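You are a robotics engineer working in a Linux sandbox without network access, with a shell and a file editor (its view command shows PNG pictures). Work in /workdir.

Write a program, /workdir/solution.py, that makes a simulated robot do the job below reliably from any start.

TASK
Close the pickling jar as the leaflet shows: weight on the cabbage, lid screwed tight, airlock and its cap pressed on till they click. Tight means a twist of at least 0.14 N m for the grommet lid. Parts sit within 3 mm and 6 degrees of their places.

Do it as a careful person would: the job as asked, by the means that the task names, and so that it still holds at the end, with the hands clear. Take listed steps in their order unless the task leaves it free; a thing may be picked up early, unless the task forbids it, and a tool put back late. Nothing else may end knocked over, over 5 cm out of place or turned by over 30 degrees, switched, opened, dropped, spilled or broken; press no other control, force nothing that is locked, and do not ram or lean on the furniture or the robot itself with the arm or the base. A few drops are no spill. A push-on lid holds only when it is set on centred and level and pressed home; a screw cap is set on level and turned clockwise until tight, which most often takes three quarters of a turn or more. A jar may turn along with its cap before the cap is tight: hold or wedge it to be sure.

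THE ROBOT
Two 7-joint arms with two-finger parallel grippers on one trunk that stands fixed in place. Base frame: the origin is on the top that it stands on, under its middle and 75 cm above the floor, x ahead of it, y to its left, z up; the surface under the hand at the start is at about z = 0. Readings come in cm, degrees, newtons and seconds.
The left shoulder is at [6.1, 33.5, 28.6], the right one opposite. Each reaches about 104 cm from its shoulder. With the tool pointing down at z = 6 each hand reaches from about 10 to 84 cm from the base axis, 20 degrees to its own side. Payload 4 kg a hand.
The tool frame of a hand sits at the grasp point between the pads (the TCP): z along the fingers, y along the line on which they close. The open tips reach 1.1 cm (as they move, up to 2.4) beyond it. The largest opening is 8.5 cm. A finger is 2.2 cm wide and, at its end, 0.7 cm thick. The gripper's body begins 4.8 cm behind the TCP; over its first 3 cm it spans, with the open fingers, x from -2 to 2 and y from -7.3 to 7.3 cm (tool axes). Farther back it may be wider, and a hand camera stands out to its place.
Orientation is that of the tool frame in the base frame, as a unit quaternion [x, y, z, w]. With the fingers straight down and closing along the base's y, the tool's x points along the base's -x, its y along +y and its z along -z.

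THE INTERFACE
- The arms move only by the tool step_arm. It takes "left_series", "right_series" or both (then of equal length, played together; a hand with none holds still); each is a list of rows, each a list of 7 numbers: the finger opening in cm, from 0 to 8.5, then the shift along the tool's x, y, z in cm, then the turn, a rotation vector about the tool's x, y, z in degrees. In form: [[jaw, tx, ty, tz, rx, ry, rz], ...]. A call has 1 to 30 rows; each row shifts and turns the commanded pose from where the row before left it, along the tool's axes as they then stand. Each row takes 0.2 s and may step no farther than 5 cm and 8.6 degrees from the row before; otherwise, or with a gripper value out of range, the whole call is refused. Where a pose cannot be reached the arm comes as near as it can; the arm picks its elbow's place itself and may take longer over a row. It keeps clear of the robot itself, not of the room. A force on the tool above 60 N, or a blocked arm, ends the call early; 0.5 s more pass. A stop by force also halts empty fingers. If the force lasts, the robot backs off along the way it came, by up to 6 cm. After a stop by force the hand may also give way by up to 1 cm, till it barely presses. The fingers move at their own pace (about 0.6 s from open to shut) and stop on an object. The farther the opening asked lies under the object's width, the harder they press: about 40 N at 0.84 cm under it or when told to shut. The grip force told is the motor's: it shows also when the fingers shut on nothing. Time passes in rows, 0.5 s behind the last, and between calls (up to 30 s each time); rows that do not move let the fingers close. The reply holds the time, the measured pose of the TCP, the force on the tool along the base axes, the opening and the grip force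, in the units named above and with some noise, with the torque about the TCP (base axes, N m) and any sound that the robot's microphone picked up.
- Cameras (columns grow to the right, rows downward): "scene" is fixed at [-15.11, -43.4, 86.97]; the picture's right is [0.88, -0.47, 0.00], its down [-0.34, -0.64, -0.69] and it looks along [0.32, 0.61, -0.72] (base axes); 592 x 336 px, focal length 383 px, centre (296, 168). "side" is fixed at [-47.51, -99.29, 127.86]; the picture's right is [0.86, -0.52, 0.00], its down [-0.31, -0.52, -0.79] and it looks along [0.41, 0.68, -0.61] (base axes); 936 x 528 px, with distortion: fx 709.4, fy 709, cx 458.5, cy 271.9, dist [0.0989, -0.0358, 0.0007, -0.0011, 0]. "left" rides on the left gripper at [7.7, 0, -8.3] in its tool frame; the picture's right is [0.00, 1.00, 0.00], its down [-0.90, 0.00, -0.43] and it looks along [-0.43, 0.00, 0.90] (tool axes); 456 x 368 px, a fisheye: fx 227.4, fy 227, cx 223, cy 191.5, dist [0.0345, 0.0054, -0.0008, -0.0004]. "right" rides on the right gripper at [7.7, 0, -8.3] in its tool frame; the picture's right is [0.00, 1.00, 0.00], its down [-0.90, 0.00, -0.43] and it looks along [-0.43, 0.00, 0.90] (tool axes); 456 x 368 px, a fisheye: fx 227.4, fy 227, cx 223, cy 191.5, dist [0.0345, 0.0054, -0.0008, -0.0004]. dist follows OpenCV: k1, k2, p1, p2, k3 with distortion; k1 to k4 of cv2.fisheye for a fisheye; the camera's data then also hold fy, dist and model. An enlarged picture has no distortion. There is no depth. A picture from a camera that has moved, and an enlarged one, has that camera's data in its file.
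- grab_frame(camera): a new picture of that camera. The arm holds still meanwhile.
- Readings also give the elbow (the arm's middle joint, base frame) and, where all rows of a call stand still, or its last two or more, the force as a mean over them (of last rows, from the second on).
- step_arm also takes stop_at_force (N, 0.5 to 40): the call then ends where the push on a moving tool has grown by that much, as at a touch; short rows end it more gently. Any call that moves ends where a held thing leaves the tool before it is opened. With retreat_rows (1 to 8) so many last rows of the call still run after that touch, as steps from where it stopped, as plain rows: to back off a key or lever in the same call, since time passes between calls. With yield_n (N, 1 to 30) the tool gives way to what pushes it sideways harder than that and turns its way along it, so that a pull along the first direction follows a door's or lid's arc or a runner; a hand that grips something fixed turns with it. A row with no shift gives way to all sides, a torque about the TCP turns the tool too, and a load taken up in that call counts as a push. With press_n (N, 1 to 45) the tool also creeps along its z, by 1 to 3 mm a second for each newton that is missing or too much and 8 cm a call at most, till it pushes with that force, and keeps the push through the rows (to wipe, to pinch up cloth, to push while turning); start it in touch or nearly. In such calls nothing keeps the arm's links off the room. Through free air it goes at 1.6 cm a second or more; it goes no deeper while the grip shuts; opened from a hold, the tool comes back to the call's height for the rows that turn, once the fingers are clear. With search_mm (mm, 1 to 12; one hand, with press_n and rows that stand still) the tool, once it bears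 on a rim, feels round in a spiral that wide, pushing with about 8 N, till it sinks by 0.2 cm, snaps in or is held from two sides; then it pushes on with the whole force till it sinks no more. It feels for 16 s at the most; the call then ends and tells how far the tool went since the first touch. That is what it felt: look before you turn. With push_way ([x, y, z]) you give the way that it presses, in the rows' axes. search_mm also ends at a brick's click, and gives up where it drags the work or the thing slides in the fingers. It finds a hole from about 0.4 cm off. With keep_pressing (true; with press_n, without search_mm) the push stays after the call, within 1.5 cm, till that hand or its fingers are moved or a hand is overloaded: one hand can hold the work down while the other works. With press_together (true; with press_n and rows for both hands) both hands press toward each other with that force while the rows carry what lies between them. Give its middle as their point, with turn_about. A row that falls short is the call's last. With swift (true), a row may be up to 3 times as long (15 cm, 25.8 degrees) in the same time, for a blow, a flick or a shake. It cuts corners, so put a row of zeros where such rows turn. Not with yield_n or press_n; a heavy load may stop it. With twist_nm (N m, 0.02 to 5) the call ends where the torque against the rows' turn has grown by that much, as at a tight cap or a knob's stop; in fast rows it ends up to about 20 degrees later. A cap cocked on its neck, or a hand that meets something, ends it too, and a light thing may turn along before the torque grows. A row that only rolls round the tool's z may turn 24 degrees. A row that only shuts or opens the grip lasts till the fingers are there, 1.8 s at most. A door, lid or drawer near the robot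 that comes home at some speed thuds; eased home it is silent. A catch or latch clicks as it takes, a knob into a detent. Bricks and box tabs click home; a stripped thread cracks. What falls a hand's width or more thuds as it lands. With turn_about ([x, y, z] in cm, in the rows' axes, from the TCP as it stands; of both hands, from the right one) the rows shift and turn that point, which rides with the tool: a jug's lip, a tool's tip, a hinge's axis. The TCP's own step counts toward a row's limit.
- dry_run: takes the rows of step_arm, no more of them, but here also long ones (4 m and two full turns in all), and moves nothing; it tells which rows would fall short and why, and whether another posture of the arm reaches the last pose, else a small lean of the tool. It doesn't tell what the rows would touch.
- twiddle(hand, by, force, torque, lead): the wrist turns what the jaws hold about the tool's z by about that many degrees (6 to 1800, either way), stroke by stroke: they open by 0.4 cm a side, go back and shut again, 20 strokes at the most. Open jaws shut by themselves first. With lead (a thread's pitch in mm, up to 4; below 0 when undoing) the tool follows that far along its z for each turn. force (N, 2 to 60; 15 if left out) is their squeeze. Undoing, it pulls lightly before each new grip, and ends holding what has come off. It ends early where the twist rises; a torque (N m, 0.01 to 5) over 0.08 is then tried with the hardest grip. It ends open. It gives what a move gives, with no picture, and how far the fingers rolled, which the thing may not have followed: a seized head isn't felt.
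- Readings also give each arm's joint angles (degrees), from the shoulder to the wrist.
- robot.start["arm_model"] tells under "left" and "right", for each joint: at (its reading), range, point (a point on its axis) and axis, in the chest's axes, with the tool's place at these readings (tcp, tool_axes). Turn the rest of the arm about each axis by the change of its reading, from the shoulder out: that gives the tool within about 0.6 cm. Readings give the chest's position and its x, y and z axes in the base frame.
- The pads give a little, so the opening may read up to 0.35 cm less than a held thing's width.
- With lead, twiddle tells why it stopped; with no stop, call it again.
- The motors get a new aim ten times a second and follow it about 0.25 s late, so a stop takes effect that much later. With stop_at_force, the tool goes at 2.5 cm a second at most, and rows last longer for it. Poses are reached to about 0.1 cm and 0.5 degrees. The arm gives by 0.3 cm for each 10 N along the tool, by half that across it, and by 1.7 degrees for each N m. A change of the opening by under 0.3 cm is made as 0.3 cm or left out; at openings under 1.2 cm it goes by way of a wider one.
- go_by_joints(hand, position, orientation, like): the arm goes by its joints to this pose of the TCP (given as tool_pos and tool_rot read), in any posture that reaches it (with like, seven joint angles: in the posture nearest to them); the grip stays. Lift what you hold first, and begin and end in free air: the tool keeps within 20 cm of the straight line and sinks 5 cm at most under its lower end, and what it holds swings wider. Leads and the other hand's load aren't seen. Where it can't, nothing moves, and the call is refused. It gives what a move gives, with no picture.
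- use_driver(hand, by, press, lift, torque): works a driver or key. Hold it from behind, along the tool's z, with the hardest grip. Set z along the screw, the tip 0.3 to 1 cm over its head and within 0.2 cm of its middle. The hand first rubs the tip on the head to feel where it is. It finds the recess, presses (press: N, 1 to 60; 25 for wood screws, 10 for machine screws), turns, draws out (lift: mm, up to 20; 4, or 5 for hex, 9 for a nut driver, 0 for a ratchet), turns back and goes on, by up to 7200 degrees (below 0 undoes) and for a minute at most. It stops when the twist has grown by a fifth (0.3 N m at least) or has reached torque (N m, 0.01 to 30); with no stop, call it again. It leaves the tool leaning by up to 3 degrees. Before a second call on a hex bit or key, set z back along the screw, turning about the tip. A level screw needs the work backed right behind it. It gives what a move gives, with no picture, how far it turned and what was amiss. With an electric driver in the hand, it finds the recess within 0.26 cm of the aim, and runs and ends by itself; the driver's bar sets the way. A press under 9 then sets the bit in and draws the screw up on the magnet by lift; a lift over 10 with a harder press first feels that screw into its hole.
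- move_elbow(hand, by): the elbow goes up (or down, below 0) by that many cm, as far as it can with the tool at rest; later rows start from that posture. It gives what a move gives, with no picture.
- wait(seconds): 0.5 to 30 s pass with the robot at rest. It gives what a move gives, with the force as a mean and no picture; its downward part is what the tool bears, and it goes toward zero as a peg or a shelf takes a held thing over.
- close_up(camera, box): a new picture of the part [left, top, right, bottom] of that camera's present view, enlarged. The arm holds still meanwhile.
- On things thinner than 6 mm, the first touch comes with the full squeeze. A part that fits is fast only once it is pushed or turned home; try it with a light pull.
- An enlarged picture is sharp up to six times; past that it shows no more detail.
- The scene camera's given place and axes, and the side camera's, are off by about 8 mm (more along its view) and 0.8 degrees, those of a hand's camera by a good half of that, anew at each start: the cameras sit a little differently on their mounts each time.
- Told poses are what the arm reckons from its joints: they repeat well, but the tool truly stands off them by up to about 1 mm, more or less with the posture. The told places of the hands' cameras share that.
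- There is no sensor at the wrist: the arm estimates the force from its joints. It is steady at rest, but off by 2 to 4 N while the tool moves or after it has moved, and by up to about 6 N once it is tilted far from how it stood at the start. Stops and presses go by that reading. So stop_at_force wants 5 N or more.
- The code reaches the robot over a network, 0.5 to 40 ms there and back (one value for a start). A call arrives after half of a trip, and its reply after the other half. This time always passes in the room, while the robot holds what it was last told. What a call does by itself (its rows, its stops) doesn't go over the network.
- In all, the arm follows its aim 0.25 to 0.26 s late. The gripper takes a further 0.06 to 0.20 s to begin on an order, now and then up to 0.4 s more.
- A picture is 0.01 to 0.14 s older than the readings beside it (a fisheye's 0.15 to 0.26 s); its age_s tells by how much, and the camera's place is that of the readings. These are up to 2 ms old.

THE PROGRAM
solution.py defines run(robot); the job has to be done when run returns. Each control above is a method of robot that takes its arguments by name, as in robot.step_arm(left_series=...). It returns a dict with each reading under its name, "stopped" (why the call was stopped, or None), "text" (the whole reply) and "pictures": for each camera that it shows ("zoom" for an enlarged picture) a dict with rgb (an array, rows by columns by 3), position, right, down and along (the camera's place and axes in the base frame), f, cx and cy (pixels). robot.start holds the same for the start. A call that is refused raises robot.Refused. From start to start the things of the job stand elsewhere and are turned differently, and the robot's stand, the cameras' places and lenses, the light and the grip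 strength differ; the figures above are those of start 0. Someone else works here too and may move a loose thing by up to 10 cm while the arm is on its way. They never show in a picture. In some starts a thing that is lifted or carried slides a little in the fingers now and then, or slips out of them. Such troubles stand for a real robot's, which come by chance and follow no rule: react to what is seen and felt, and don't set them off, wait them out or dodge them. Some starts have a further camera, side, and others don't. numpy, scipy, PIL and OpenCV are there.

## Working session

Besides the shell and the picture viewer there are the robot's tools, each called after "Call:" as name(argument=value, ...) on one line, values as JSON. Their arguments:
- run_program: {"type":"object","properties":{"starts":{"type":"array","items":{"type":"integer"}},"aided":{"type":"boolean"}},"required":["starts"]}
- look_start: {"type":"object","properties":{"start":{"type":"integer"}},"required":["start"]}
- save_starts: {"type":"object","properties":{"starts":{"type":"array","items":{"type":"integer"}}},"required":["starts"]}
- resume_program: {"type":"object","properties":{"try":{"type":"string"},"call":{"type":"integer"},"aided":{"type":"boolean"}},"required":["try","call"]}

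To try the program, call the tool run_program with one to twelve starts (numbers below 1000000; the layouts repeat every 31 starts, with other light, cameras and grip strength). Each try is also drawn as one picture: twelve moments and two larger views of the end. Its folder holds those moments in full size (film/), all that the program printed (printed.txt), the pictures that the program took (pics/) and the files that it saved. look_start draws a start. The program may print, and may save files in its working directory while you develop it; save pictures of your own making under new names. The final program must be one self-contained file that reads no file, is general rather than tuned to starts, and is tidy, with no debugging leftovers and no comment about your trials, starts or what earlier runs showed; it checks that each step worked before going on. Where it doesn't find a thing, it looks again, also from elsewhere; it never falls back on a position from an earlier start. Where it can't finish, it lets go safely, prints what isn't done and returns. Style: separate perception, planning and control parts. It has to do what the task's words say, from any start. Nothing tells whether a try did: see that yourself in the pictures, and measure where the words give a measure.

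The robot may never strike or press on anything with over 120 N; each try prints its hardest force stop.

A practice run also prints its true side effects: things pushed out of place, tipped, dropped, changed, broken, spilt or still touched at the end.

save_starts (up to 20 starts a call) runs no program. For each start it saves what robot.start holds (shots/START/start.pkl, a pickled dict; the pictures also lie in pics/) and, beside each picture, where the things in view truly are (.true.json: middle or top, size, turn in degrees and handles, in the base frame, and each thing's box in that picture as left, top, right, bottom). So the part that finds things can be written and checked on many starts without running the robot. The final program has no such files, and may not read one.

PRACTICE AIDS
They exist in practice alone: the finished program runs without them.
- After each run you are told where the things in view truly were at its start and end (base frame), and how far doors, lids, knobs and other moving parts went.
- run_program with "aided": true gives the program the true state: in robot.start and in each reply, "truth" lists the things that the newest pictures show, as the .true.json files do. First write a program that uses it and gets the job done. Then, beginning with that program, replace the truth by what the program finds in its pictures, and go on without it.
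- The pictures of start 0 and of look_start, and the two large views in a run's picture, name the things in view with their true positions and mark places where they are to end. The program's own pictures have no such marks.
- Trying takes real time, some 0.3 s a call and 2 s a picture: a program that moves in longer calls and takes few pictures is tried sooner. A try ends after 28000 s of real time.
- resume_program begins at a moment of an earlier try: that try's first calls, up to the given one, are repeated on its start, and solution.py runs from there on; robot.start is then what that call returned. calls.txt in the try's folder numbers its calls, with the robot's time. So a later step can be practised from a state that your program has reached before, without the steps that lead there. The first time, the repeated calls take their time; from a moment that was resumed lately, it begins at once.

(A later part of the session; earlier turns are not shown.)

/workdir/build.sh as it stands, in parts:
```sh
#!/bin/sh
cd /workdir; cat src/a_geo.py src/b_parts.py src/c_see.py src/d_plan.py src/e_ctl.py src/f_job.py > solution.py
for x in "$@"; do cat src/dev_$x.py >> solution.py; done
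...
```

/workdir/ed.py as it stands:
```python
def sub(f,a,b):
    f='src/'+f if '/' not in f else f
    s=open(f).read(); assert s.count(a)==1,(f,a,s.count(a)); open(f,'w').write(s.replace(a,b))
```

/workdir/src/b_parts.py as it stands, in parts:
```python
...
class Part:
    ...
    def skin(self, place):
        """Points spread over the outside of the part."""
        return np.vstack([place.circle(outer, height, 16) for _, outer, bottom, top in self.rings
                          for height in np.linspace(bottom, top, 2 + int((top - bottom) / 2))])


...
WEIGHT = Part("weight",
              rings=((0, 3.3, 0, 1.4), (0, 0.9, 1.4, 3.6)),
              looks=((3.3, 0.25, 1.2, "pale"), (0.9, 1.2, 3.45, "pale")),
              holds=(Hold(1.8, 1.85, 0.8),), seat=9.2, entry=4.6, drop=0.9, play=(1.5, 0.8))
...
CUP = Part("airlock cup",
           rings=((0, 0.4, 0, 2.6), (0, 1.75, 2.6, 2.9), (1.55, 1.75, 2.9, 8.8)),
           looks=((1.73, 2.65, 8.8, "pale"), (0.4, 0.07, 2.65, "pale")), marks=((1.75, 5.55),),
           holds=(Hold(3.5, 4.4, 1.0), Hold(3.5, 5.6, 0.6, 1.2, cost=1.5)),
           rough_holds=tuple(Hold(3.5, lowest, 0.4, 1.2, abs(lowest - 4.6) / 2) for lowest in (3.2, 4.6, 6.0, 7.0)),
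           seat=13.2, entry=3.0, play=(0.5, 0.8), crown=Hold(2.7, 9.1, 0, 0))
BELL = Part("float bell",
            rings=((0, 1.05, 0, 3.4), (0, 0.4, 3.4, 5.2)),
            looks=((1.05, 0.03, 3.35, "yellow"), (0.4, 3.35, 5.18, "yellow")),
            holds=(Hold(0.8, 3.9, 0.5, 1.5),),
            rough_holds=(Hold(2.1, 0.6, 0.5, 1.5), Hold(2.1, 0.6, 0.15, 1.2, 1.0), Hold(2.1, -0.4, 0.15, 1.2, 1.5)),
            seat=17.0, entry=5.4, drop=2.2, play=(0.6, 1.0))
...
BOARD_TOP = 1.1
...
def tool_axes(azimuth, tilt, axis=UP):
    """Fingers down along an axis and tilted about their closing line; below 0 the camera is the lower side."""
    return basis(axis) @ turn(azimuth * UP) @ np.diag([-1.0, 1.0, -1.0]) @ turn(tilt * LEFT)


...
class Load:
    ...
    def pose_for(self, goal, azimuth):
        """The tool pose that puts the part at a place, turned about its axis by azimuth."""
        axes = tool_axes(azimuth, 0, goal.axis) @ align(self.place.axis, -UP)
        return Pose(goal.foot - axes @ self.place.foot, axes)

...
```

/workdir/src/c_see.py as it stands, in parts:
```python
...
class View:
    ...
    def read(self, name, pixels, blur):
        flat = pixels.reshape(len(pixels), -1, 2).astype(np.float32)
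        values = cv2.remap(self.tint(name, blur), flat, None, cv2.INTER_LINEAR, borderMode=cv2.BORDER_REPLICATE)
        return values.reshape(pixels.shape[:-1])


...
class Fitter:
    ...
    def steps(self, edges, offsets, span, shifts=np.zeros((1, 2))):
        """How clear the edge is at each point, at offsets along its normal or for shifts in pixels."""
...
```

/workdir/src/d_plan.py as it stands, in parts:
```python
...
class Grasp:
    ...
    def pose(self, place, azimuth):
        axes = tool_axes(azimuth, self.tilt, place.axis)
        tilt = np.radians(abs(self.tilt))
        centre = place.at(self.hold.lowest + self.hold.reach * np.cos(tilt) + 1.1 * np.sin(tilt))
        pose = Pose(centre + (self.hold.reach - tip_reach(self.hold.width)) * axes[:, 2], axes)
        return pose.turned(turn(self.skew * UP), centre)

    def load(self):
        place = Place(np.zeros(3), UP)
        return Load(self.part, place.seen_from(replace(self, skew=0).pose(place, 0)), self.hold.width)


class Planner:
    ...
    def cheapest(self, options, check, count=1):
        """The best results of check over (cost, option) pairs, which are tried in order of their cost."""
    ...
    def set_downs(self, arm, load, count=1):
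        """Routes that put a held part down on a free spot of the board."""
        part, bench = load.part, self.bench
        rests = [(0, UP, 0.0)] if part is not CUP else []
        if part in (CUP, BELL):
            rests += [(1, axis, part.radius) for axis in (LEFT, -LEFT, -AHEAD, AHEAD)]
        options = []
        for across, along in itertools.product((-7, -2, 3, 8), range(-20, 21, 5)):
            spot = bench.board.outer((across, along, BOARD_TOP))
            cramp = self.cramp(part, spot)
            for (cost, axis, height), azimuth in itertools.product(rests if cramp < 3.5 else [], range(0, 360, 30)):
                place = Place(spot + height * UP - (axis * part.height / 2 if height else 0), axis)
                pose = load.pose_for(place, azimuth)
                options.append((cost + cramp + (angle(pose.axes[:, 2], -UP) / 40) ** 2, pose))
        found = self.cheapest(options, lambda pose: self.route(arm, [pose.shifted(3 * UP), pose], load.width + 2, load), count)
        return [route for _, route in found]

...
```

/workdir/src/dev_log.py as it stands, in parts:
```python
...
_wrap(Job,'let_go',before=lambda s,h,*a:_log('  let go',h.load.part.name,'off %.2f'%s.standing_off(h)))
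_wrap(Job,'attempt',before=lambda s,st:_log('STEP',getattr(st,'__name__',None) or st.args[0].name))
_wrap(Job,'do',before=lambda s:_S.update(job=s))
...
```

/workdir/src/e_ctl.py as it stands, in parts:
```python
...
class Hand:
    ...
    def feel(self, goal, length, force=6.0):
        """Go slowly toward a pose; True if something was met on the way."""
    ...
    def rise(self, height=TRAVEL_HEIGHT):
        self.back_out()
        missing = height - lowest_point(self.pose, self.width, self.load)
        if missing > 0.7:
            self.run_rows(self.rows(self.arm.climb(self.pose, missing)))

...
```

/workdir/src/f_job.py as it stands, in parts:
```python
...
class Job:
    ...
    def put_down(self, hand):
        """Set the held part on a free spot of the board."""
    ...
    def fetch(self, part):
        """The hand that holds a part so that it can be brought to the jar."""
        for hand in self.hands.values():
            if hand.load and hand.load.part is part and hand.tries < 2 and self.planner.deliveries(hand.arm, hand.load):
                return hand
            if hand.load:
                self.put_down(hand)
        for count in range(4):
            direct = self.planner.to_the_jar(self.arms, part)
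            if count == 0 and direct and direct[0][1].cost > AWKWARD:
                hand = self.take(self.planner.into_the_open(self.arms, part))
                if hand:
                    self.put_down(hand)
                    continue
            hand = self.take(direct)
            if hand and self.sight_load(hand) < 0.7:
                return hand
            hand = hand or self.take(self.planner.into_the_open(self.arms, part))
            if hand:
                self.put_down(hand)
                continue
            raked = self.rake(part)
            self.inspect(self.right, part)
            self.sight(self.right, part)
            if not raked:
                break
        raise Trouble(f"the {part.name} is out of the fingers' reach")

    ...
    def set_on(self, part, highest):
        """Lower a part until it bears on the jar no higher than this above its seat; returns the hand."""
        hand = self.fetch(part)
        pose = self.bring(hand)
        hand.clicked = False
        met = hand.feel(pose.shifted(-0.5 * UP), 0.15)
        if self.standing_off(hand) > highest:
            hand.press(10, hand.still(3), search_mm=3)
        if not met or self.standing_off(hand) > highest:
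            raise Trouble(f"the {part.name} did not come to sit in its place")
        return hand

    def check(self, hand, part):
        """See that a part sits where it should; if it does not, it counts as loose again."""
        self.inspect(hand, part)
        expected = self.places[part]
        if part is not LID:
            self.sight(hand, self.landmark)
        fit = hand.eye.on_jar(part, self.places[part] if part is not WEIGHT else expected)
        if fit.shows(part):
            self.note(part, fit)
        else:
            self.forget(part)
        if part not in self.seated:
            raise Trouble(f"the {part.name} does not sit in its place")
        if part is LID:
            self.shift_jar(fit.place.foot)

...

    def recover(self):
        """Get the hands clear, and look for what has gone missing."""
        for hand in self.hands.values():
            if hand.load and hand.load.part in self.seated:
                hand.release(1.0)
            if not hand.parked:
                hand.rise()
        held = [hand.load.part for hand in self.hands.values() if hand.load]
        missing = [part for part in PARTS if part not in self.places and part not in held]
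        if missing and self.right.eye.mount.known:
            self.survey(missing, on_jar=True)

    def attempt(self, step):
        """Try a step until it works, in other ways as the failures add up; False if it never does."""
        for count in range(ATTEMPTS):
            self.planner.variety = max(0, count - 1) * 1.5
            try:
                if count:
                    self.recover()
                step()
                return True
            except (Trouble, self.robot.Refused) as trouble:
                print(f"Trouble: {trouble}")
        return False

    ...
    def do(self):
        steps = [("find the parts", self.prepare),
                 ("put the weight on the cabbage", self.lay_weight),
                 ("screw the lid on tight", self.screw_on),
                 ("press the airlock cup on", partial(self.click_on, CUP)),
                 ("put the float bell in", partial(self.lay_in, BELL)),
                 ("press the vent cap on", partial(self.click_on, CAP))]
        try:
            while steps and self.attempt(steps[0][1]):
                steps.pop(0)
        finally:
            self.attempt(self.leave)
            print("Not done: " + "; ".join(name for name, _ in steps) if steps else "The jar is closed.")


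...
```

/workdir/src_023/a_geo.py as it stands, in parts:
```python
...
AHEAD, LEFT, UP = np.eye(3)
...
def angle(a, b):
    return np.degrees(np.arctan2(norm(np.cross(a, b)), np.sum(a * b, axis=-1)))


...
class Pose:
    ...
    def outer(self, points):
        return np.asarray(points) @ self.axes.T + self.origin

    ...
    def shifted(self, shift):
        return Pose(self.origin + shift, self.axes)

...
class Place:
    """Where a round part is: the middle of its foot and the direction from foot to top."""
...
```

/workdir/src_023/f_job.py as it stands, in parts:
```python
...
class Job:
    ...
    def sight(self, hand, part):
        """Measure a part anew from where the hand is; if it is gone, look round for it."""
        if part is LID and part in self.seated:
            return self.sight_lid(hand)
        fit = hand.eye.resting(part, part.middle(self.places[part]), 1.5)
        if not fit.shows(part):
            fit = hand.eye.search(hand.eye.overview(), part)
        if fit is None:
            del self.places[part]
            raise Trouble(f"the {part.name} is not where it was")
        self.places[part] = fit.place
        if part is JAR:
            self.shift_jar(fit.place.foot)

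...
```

```bash
cd /workdir && python3 - <<'E'
import ed
J='f_job.py'
ed.sub(J,'''        expected = self.places[part]
''','')
ed.sub(J,"self.places[part] if part is not WEIGHT else expected)","self.places[part])")
ed.sub(J,"met = hand.feel(pose.shifted(-0.5 * UP), 0.15)","met = hand.feel(pose.shifted(-0.7 * UP), 0.15)")
ed.sub(J,'''    def recover(self):
        """Get the hands clear, and look for what has gone missing."""
        for hand''','''    def withdraw(self):
        """Take the hands up and away from the jar."""
        for hand''')
ed.sub(J,'''        held = [hand.load.part''','''
    def recover(self):
        """Get the hands clear, and look for what has gone missing."""
        self.withdraw()
        held = [hand.load.part''')
ed.sub(J,'''    def attempt(self, step):''','''    def attempt(self, step, recover):''')
ed.sub(J,'''                    self.recover()
''','''                    recover()
''')
ed.sub(J,'''        for hand in self.hands.values():
            if hand.load:
                self.put_down(hand)
            if not hand.parked:
                hand.rise()
''','''        self.withdraw()
        for hand in self.hands.values():
            if hand.load:
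                self.put_down(hand)
                hand.rise()
''')
ed.sub(J,"self.attempt(steps[0][1])","self.attempt(steps[0][1], self.recover)")
ed.sub(J,"self.attempt(self.leave)","self.attempt(self.leave, self.withdraw)")
s=open('src/d_plan.py').read()
a=s.index('        rests = [(0, UP');b=s.index('        found = self.cheapest(options, lambda pose')
s=s[:a]+'''        rests = [(8, tool_axes(0, 0) @ load.place.axis)] + [(0, UP)] * (part is not CUP)
        if part in (CUP, BELL):
            rests += [(1, axis) for axis in (LEFT, -LEFT, -AHEAD, AHEAD)]
        options = []
        for across, along in itertools.product((-7, -2, 3, 8), range(-20, 21, 5)):
            spot = bench.board.outer((across, along, BOARD_TOP))
            cramp = self.cramp(part, spot)
            for cost, axis in rests if cramp < 3.5 else []:
                place = Place(spot - axis * part.height / 2, axis)
                place = Place(place.foot + (BOARD_TOP - part.skin(place)[:, 2].min()) * UP, axis)
                poses = [load.pose_for(place, azimuth) for azimuth in range(0, 360, 30)]
                options += [(cost + cramp + (angle(pose.axes[:, 2], -UP) / 40) ** 2, pose) for pose in poses]
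'''+s[b:]
open('src/d_plan.py','w').write(s)
ed.sub('dev_log.py',"before=lambda s,st:","before=lambda s,st,r:")
E
./build.sh log; python3 t2.py 45 31
```

```text
017s31  cup r t81 c6.9 2s | bell r t-5 c2.5 1s |  cap r t-15 c2.3 2s
017s45  cup - OPEN r t73*k28 c11.5 SHOVE r w8 [-0.88 -3.28  0.  ] c-0.0 11s | bell r t90 c10.8 OPEN r t99 c5.8 10s |  cap r t0 c3.3 1s
```

Call:
run_program(starts=[3,45,47,11,15,12], aided=true)

```text
start 3: the program ran to its end; ended at 505 s after 311 calls; force stops 0; side effects: none; picture: runs/026_start3/film.png
truly, at the start (base frame, cm): pickling jar middle [22.0, 2.0, 7.8], turned -90.0 degrees; pickle weight middle [29.0, -17.9, 2.9], turned 27.0 degrees; float bell middle [21.3, -13.5, 3.7], turned -121.0 degrees; grommet lid middle [27.8, 15.5, 2.9], turned 119.0 degrees; airlock cup middle [12.3, 19.8, 2.8], turned -75.0 degrees; vent cap middle [13.1, -17.1, 2.1], turned 50.0 degrees; pickling leaflet middle [50.6, 2.0, 13.3], turned -90.0 degrees; bean jug middle [47.0, -27.1, 4.3], turned -90.0 degrees; masa ball middle [50.1, 29.9, 3.3]; pickling board middle [25.5, 3.0, 2.1], turned -90.0 degrees
truly, at the end (base frame, cm): pickling jar middle [22.1, 2.0, 7.8], turned -90.0 degrees; pickle weight middle [22.2, 1.8, 12.1], turned 77.0 degrees; float bell middle [22.1, 1.9, 20.7], turned -146.0 degrees; grommet lid middle [22.1, 2.0, 15.1], turned -41.0 degrees; airlock cup middle [22.1, 2.0, 18.7], turned -60.0 degrees; vent cap middle [22.1, 2.0, 23.3], turned 160.0 degrees; cherry stoner plunger middle [27.0, 79.0, 18.7], slid to -0.0 (shut 0.0, open 3.4); pickling board middle [25.5, 3.0, 2.1], turned -90.0 degrees; nutcracker lever middle [40.8, 60.0, 19.6], turned to -95.0 degrees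 (shut -95.0, open 0.0); pickling leaflet middle [50.6, 2.0, 13.3], turned -90.0 degrees
truly, parts that move: cherry stoner plunger slides from 0 (shut) to 34 (open) mm: -0 at the start, -0 to -0 on the way, -0 at the end; nutcracker lever turns from -95 (shut) to 0 (open) degrees: -95 at the start, -95 to -95 on the way, -95 at the end
The jar is closed.

start 45: the program ran to its end; ended at 683 s after 409 calls; force stops 0; side effects: none; picture: runs/026_start45/film.png
truly, at the start (base frame, cm): pickling jar middle [22.0, 2.0, 7.8], turned -90.0 degrees; pickle weight middle [32.0, -18.2, 2.9], turned -88.0 degrees; float bell middle [9.3, 10.3, 1.0], turned 84.0 degrees; grommet lid middle [34.8, 12.5, 2.9], turned 94.0 degrees; airlock cup middle [12.7, 2.8, 2.8], turned 80.0 degrees; vent cap middle [12.4, -7.5, 2.1], turned 166.0 degrees; nutcracker lever middle [40.8, 60.0, 19.6], turned to -95.0 degrees (shut -95.0, open 0.0); pickling leaflet middle [50.5, 3.0, 13.3], turned -90.0 degrees; masa ball middle [50.1, 29.9, 3.3]; pastry dough middle [57.1, 44.0, 3.3]; masa ball middle [59.1, 28.9, 3.3]; pickling board middle [25.5, 3.0, 2.1], turned -90.0 degrees; bean jug middle [47.0, -27.1, 4.3], turned -90.0 degrees; pastry board middle [57.0, 40.0, 0.8], turned 180.0 degrees; butter churn crank middle [72.0, 63.1, 23.7], turned to -0.0 degrees (shut 0.0, open 360.0)
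truly, at the end (base frame, cm): pickling jar middle [22.1, 2.2, 7.8], turned -93.0 degrees; pickle weight middle [22.1, 2.3, 12.1], turned -151.0 degrees; float bell middle [22.2, 2.1, 20.7], turned 73.0 degrees; grommet lid middle [22.1, 2.2, 15.1], turned -121.0 degrees; airlock cup middle [22.1, 2.2, 18.7], turned -41.0 degrees; vent cap middle [22.1, 2.2, 23.3], turned 176.0 degrees; cherry stoner plunger middle [27.0, 79.0, 18.7], slid to -0.0 (shut 0.0, open 3.4); pickling board middle [25.5, 3.0, 2.1], turned -90.0 degrees; nutcracker lever middle [40.8, 60.0, 19.6], turned to -95.0 degrees (shut -95.0, open 0.0); pickling leaflet middle [50.5, 3.0, 13.3], turned -90.0 degrees
truly, parts that move: nutcracker lever turns from -95 (shut) to 0 (open) degrees: -95 at the start, -95 to -95 on the way, -95 at the end; butter churn crank turns from 0 (shut) to 360 (open) degrees: -0 at the start, -0 to -0 on the way, -0 at the end; cherry stoner plunger slides from 0 (shut) to 34 (open) mm: -0 at the start, -0 to -0 on the way, -0 at the end
Trouble: the fingers did not close on the weight
Trouble: the weight is not where it was
The jar is closed.

start 47: the program ran to its end; ended at 717 s after 400 calls; force stops 0; side effects: none; picture: runs/026_start47/film.png
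truly, at the start (base frame, cm): pickling jar middle [22.1, -11.7, 7.8], turned -90.0 degrees; pickle weight middle [32.1, -25.3, 2.9], turned 144.0 degrees; float bell middle [8.6, -23.3, 1.0], turned -90.0 degrees; grommet lid middle [24.9, 6.3, 2.9], turned -168.0 degrees; airlock cup middle [27.5, 25.7, 1.8], turned -81.0 degrees; vent cap middle [18.6, -30.9, 2.1], turned -21.0 degrees; bean jug middle [47.0, -42.1, 4.3], turned -90.0 degrees; pickling leaflet middle [53.5, -12.6, 13.3], turned -90.0 degrees; masa ball middle [50.1, 14.9, 3.3]; masa ball middle [59.1, 13.9, 3.3]; pastry board middle [57.0, 25.0, 0.8], turned 180.0 degrees; pastry dough middle [57.1, 29.0, 3.3]; pickling board middle [25.6, -10.6, 2.1], turned -90.0 degrees
truly, at the end (base frame, cm): pickling jar middle [22.3, -11.4, 7.8], turned -94.0 degrees; pickle weight middle [22.3, -11.5, 12.1], turned 140.0 degrees; float bell middle [22.4, -11.6, 20.7], turned -102.0 degrees; grommet lid middle [22.3, -11.4, 15.1], turned 8.0 degrees; airlock cup middle [22.3, -11.4, 18.7], turned 70.0 degrees; vent cap middle [22.3, -11.4, 23.3], turned -74.0 degrees; cherry stoner plunger middle [27.0, 64.0, 18.7], slid to -0.0 (shut 0.0, open 3.4); pickling board middle [25.6, -10.6, 2.1], turned -90.0 degrees; nutcracker lever middle [40.8, 45.0, 19.6], turned to -95.0 degrees (shut -95.0, open 0.0); pickling leaflet middle [53.5, -12.6, 13.3], turned -90.0 degrees
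truly, parts that move: cherry stoner plunger slides from 0 (shut) to 34 (open) mm: -0 at the start, -0 to -0 on the way, -0 at the end; nutcracker lever turns from -95 (shut) to 0 (open) degrees: -95 at the start, -95 to -95 on the way, -95 at the end
The jar is closed.

start 11: the program ran to its end; ended at 659 s after 368 calls; force stops 0; side effects: none; picture: runs/026_start11/film.png
truly, at the start (base frame, cm): pickling jar middle [27.0, -33.0, 7.8], turned -90.0 degrees; pickle weight middle [30.6, -49.4, 2.9], turned -53.0 degrees; float bell middle [13.9, -30.3, 1.0], turned -91.0 degrees; grommet lid middle [29.8, -20.6, 2.9], turned 123.0 degrees; airlock cup middle [15.4, -5.2, 1.7], turned -143.0 degrees; vent cap middle [16.0, -50.8, 1.8], turned 54.0 degrees; masa ball middle [55.1, -5.1, 3.3]; masa ball middle [64.1, -6.1, 3.3]; pastry dough middle [62.0, 9.0, 3.3]; nutcracker lever middle [45.8, 25.0, 19.6], turned to -95.0 degrees (shut -95.0, open 0.0); pastry board middle [62.0, 5.0, 0.8], turned 180.0 degrees; bean jug middle [52.0, -62.1, 4.3], turned -90.0 degrees; pickling leaflet middle [55.5, -32.0, 13.3], turned -90.0 degrees; rolling pin middle [79.0, 6.0, 2.8], turned -90.0 degrees; pickling board middle [30.5, -32.0, 2.1], turned -90.0 degrees; scrap cup middle [60.0, 24.5, 3.0], turned 180.0 degrees
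truly, at the end (base frame, cm): pickling jar middle [26.9, -33.0, 7.8], turned -91.0 degrees; pickle weight middle [26.8, -32.9, 12.1], turned 26.0 degrees; float bell middle [26.8, -32.9, 20.7], turned -75.0 degrees; grommet lid middle [26.9, -33.0, 15.1], turned -48.0 degrees; airlock cup middle [26.9, -33.0, 18.7], turned 110.0 degrees; vent cap middle [26.9, -33.0, 23.3], turned 172.0 degrees; pickling board middle [30.5, -32.0, 2.1], turned -90.0 degrees; cherry stoner plunger middle [32.0, 44.0, 18.7], slid to -0.0 (shut 0.0, open 3.4); pickling leaflet middle [55.5, -32.0, 13.3], turned -90.0 degrees
truly, parts that move: nutcracker lever turns from -95 (shut) to 0 (open) degrees: -95 at the start, -95 to -95 on the way, -95 at the end; butter churn crank turns from 0 (shut) to 360 (open) degrees: -0 at the start, -0 to -0 on the way, -0 at the end; cherry stoner plunger slides from 0 (shut) to 34 (open) mm: -0 at the start, -0 to -0 on the way, -0 at the end
Trouble: the vent cap is not quite where it was seen
The jar is closed.

start 15: the program ran to its end; ended at 495 s after 313 calls; force stops 0; side effects: none; picture: runs/026_start15/film.png
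truly, at the start (base frame, cm): pickling jar middle [27.0, 7.0, 7.8], turned -90.0 degrees; pickle weight middle [40.3, 7.1, 2.9], turned 90.0 degrees; float bell middle [13.6, 24.5, 1.0], turned -90.0 degrees; grommet lid middle [38.5, 20.5, 2.9], turned -174.0 degrees; airlock cup middle [19.4, 18.2, 2.8], turned 24.0 degrees; vent cap middle [20.5, -9.5, 2.1], turned -90.0 degrees; nutcracker lever middle [45.8, 65.0, 19.6], turned to -95.0 degrees (shut -95.0, open 0.0); pickling board middle [30.5, 8.0, 2.1], turned -90.0 degrees; pickling leaflet middle [58.1, 7.2, 13.3], turned -93.0 degrees; nutcracker middle [33.5, 65.0, 3.4], turned -90.0 degrees; pastry dough middle [62.1, 49.0, 3.3]; masa ball middle [55.1, 34.9, 3.3]; cherry stoner plunger middle [32.0, 84.0, 18.7], slid to -0.0 (shut 0.0, open 3.4); scrap cup middle [60.0, 64.5, 3.0], turned 180.0 degrees; pastry board middle [62.0, 45.0, 0.8], turned 180.0 degrees; walnut middle [53.8, 73.9, 1.9], turned 1.0 degrees
truly, at the end (base frame, cm): pickling jar middle [27.0, 7.3, 7.8], turned -94.0 degrees; pickle weight middle [27.0, 7.1, 12.1], turned 117.0 degrees; float bell middle [27.1, 7.0, 20.7], turned -147.0 degrees; grommet lid middle [27.0, 7.3, 15.1], turned 52.0 degrees; airlock cup middle [27.0, 7.3, 18.7], turned -59.0 degrees; vent cap middle [27.0, 7.3, 23.3], turned -49.0 degrees; pickling board middle [30.5, 8.0, 2.1], turned -90.0 degrees; cherry stoner plunger middle [32.0, 84.0, 18.7], slid to -0.0 (shut 0.0, open 3.4); nutcracker lever middle [45.8, 65.0, 19.6], turned to -95.0 degrees (shut -95.0, open 0.0); pickling leaflet middle [58.1, 7.2, 13.3], turned -93.0 degrees
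truly, parts that move: nutcracker lever turns from -95 (shut) to 0 (open) degrees: -95 at the start, -95 to -95 on the way, -95 at the end; cherry stoner plunger slides from 0 (shut) to 34 (open) mm: -0 at the start, -0 to -0 on the way, -0 at the end; butter churn crank turns from 0 (shut) to 360 (open) degrees: -0 at the start, -0 to -0 on the way, -0 at the end
The jar is closed.

start 12: the program ran to its end; ended at 546 s after 324 calls; force stops 0; side effects: none; picture: runs/026_start12/film.png
truly, at the start (base frame, cm): pickling jar middle [22.0, -3.0, 7.8], turned -90.0 degrees; pickle weight middle [34.4, -21.7, 2.9], turned 88.0 degrees; float bell middle [12.6, -8.0, 3.7], turned 142.0 degrees; grommet lid middle [25.4, 14.9, 2.9], turned -144.0 degrees; airlock cup middle [12.3, 22.9, 2.8], turned 32.0 degrees; vent cap middle [23.0, -26.5, 2.1], turned -70.0 degrees; pickling leaflet middle [53.2, -2.5, 13.3], turned -87.0 degrees; masa ball middle [50.1, 24.9, 3.3]; bean jug middle [47.0, -32.1, 4.3], turned -90.0 degrees; masa ball middle [59.1, 23.9, 3.3]; nutcracker lever middle [40.8, 55.0, 19.6], turned to -95.0 degrees (shut -95.0, open 0.0); pickling board middle [25.5, -2.0, 2.1], turned -90.0 degrees; pastry dough middle [57.0, 39.0, 3.3]; pastry board middle [57.0, 35.0, 0.8], turned 180.0 degrees
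truly, at the end (base frame, cm): pickling jar middle [22.0, -2.9, 7.8], turned -90.0 degrees; pickle weight middle [22.0, -2.9, 12.1], turned 158.0 degrees; float bell middle [22.2, -3.0, 20.7], turned 153.0 degrees; grommet lid middle [22.0, -2.9, 15.1], turned 59.0 degrees; airlock cup middle [22.0, -2.9, 18.7], turned -60.0 degrees; vent cap middle [22.0, -2.9, 23.3], turned 9.0 degrees; cherry stoner plunger middle [27.0, 74.0, 18.7], slid to -0.0 (shut 0.0, open 3.4); pickling board middle [25.5, -2.0, 2.1], turned -90.0 degrees; nutcracker lever middle [40.8, 55.0, 19.6], turned to -95.0 degrees (shut -95.0, open 0.0); pickling leaflet middle [53.2, -2.5, 13.3], turned -87.0 degrees
truly, parts that move: nutcracker lever turns from -95 (shut) to 0 (open) degrees: -95 at the start, -95 to -95 on the way, -95 at the end; cherry stoner plunger slides from 0 (shut) to 34 (open) mm: -0 at the start, -0 to -0 on the way, -0 at the end
Trouble: the arm cannot bring the airlock cup to the jar
The jar is closed.
```

```bash
cd /workdir && ls && ls runs | tail -20 && wc -l src/*.py
```

```text
build.sh
cal.pkl
cam.py
dview.py
e1.py
e2.py
e3.py
ed.py
grid.py
kin.py
lg.sh
lib.py
mont.py
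ov.py
pics
places.pkl
runs
shots
showlog.py
solution.py
solution_dev020.py
src
src_020
src_023
st0.py
start0
t1.py
t10.py
t11.py
t12.py
t13.py
t14.py
t2.py
t3.py
t4.py
t5.py
t6.py
t7.py
t8.py
t9.py
truth.py
v
xbase.py
020_start48
020_start5
020_start8
020_start9
021_start8
022_start0
023_start3
023_start44
023_start45
023_start47
023_start8
023_start9
024_start45
025_start3
026_start11
026_start12
026_start15
026_start3
026_start45
026_start47
  130 src/a_geo.py
  170 src/b_parts.py
  441 src/c_see.py
  437 src/d_plan.py
   37 src/dev_data.py
   73 src/dev_log.py
   26 src/dev_x1.py
  187 src/e_ctl.py
  513 src/f_job.py
 2014 total
```

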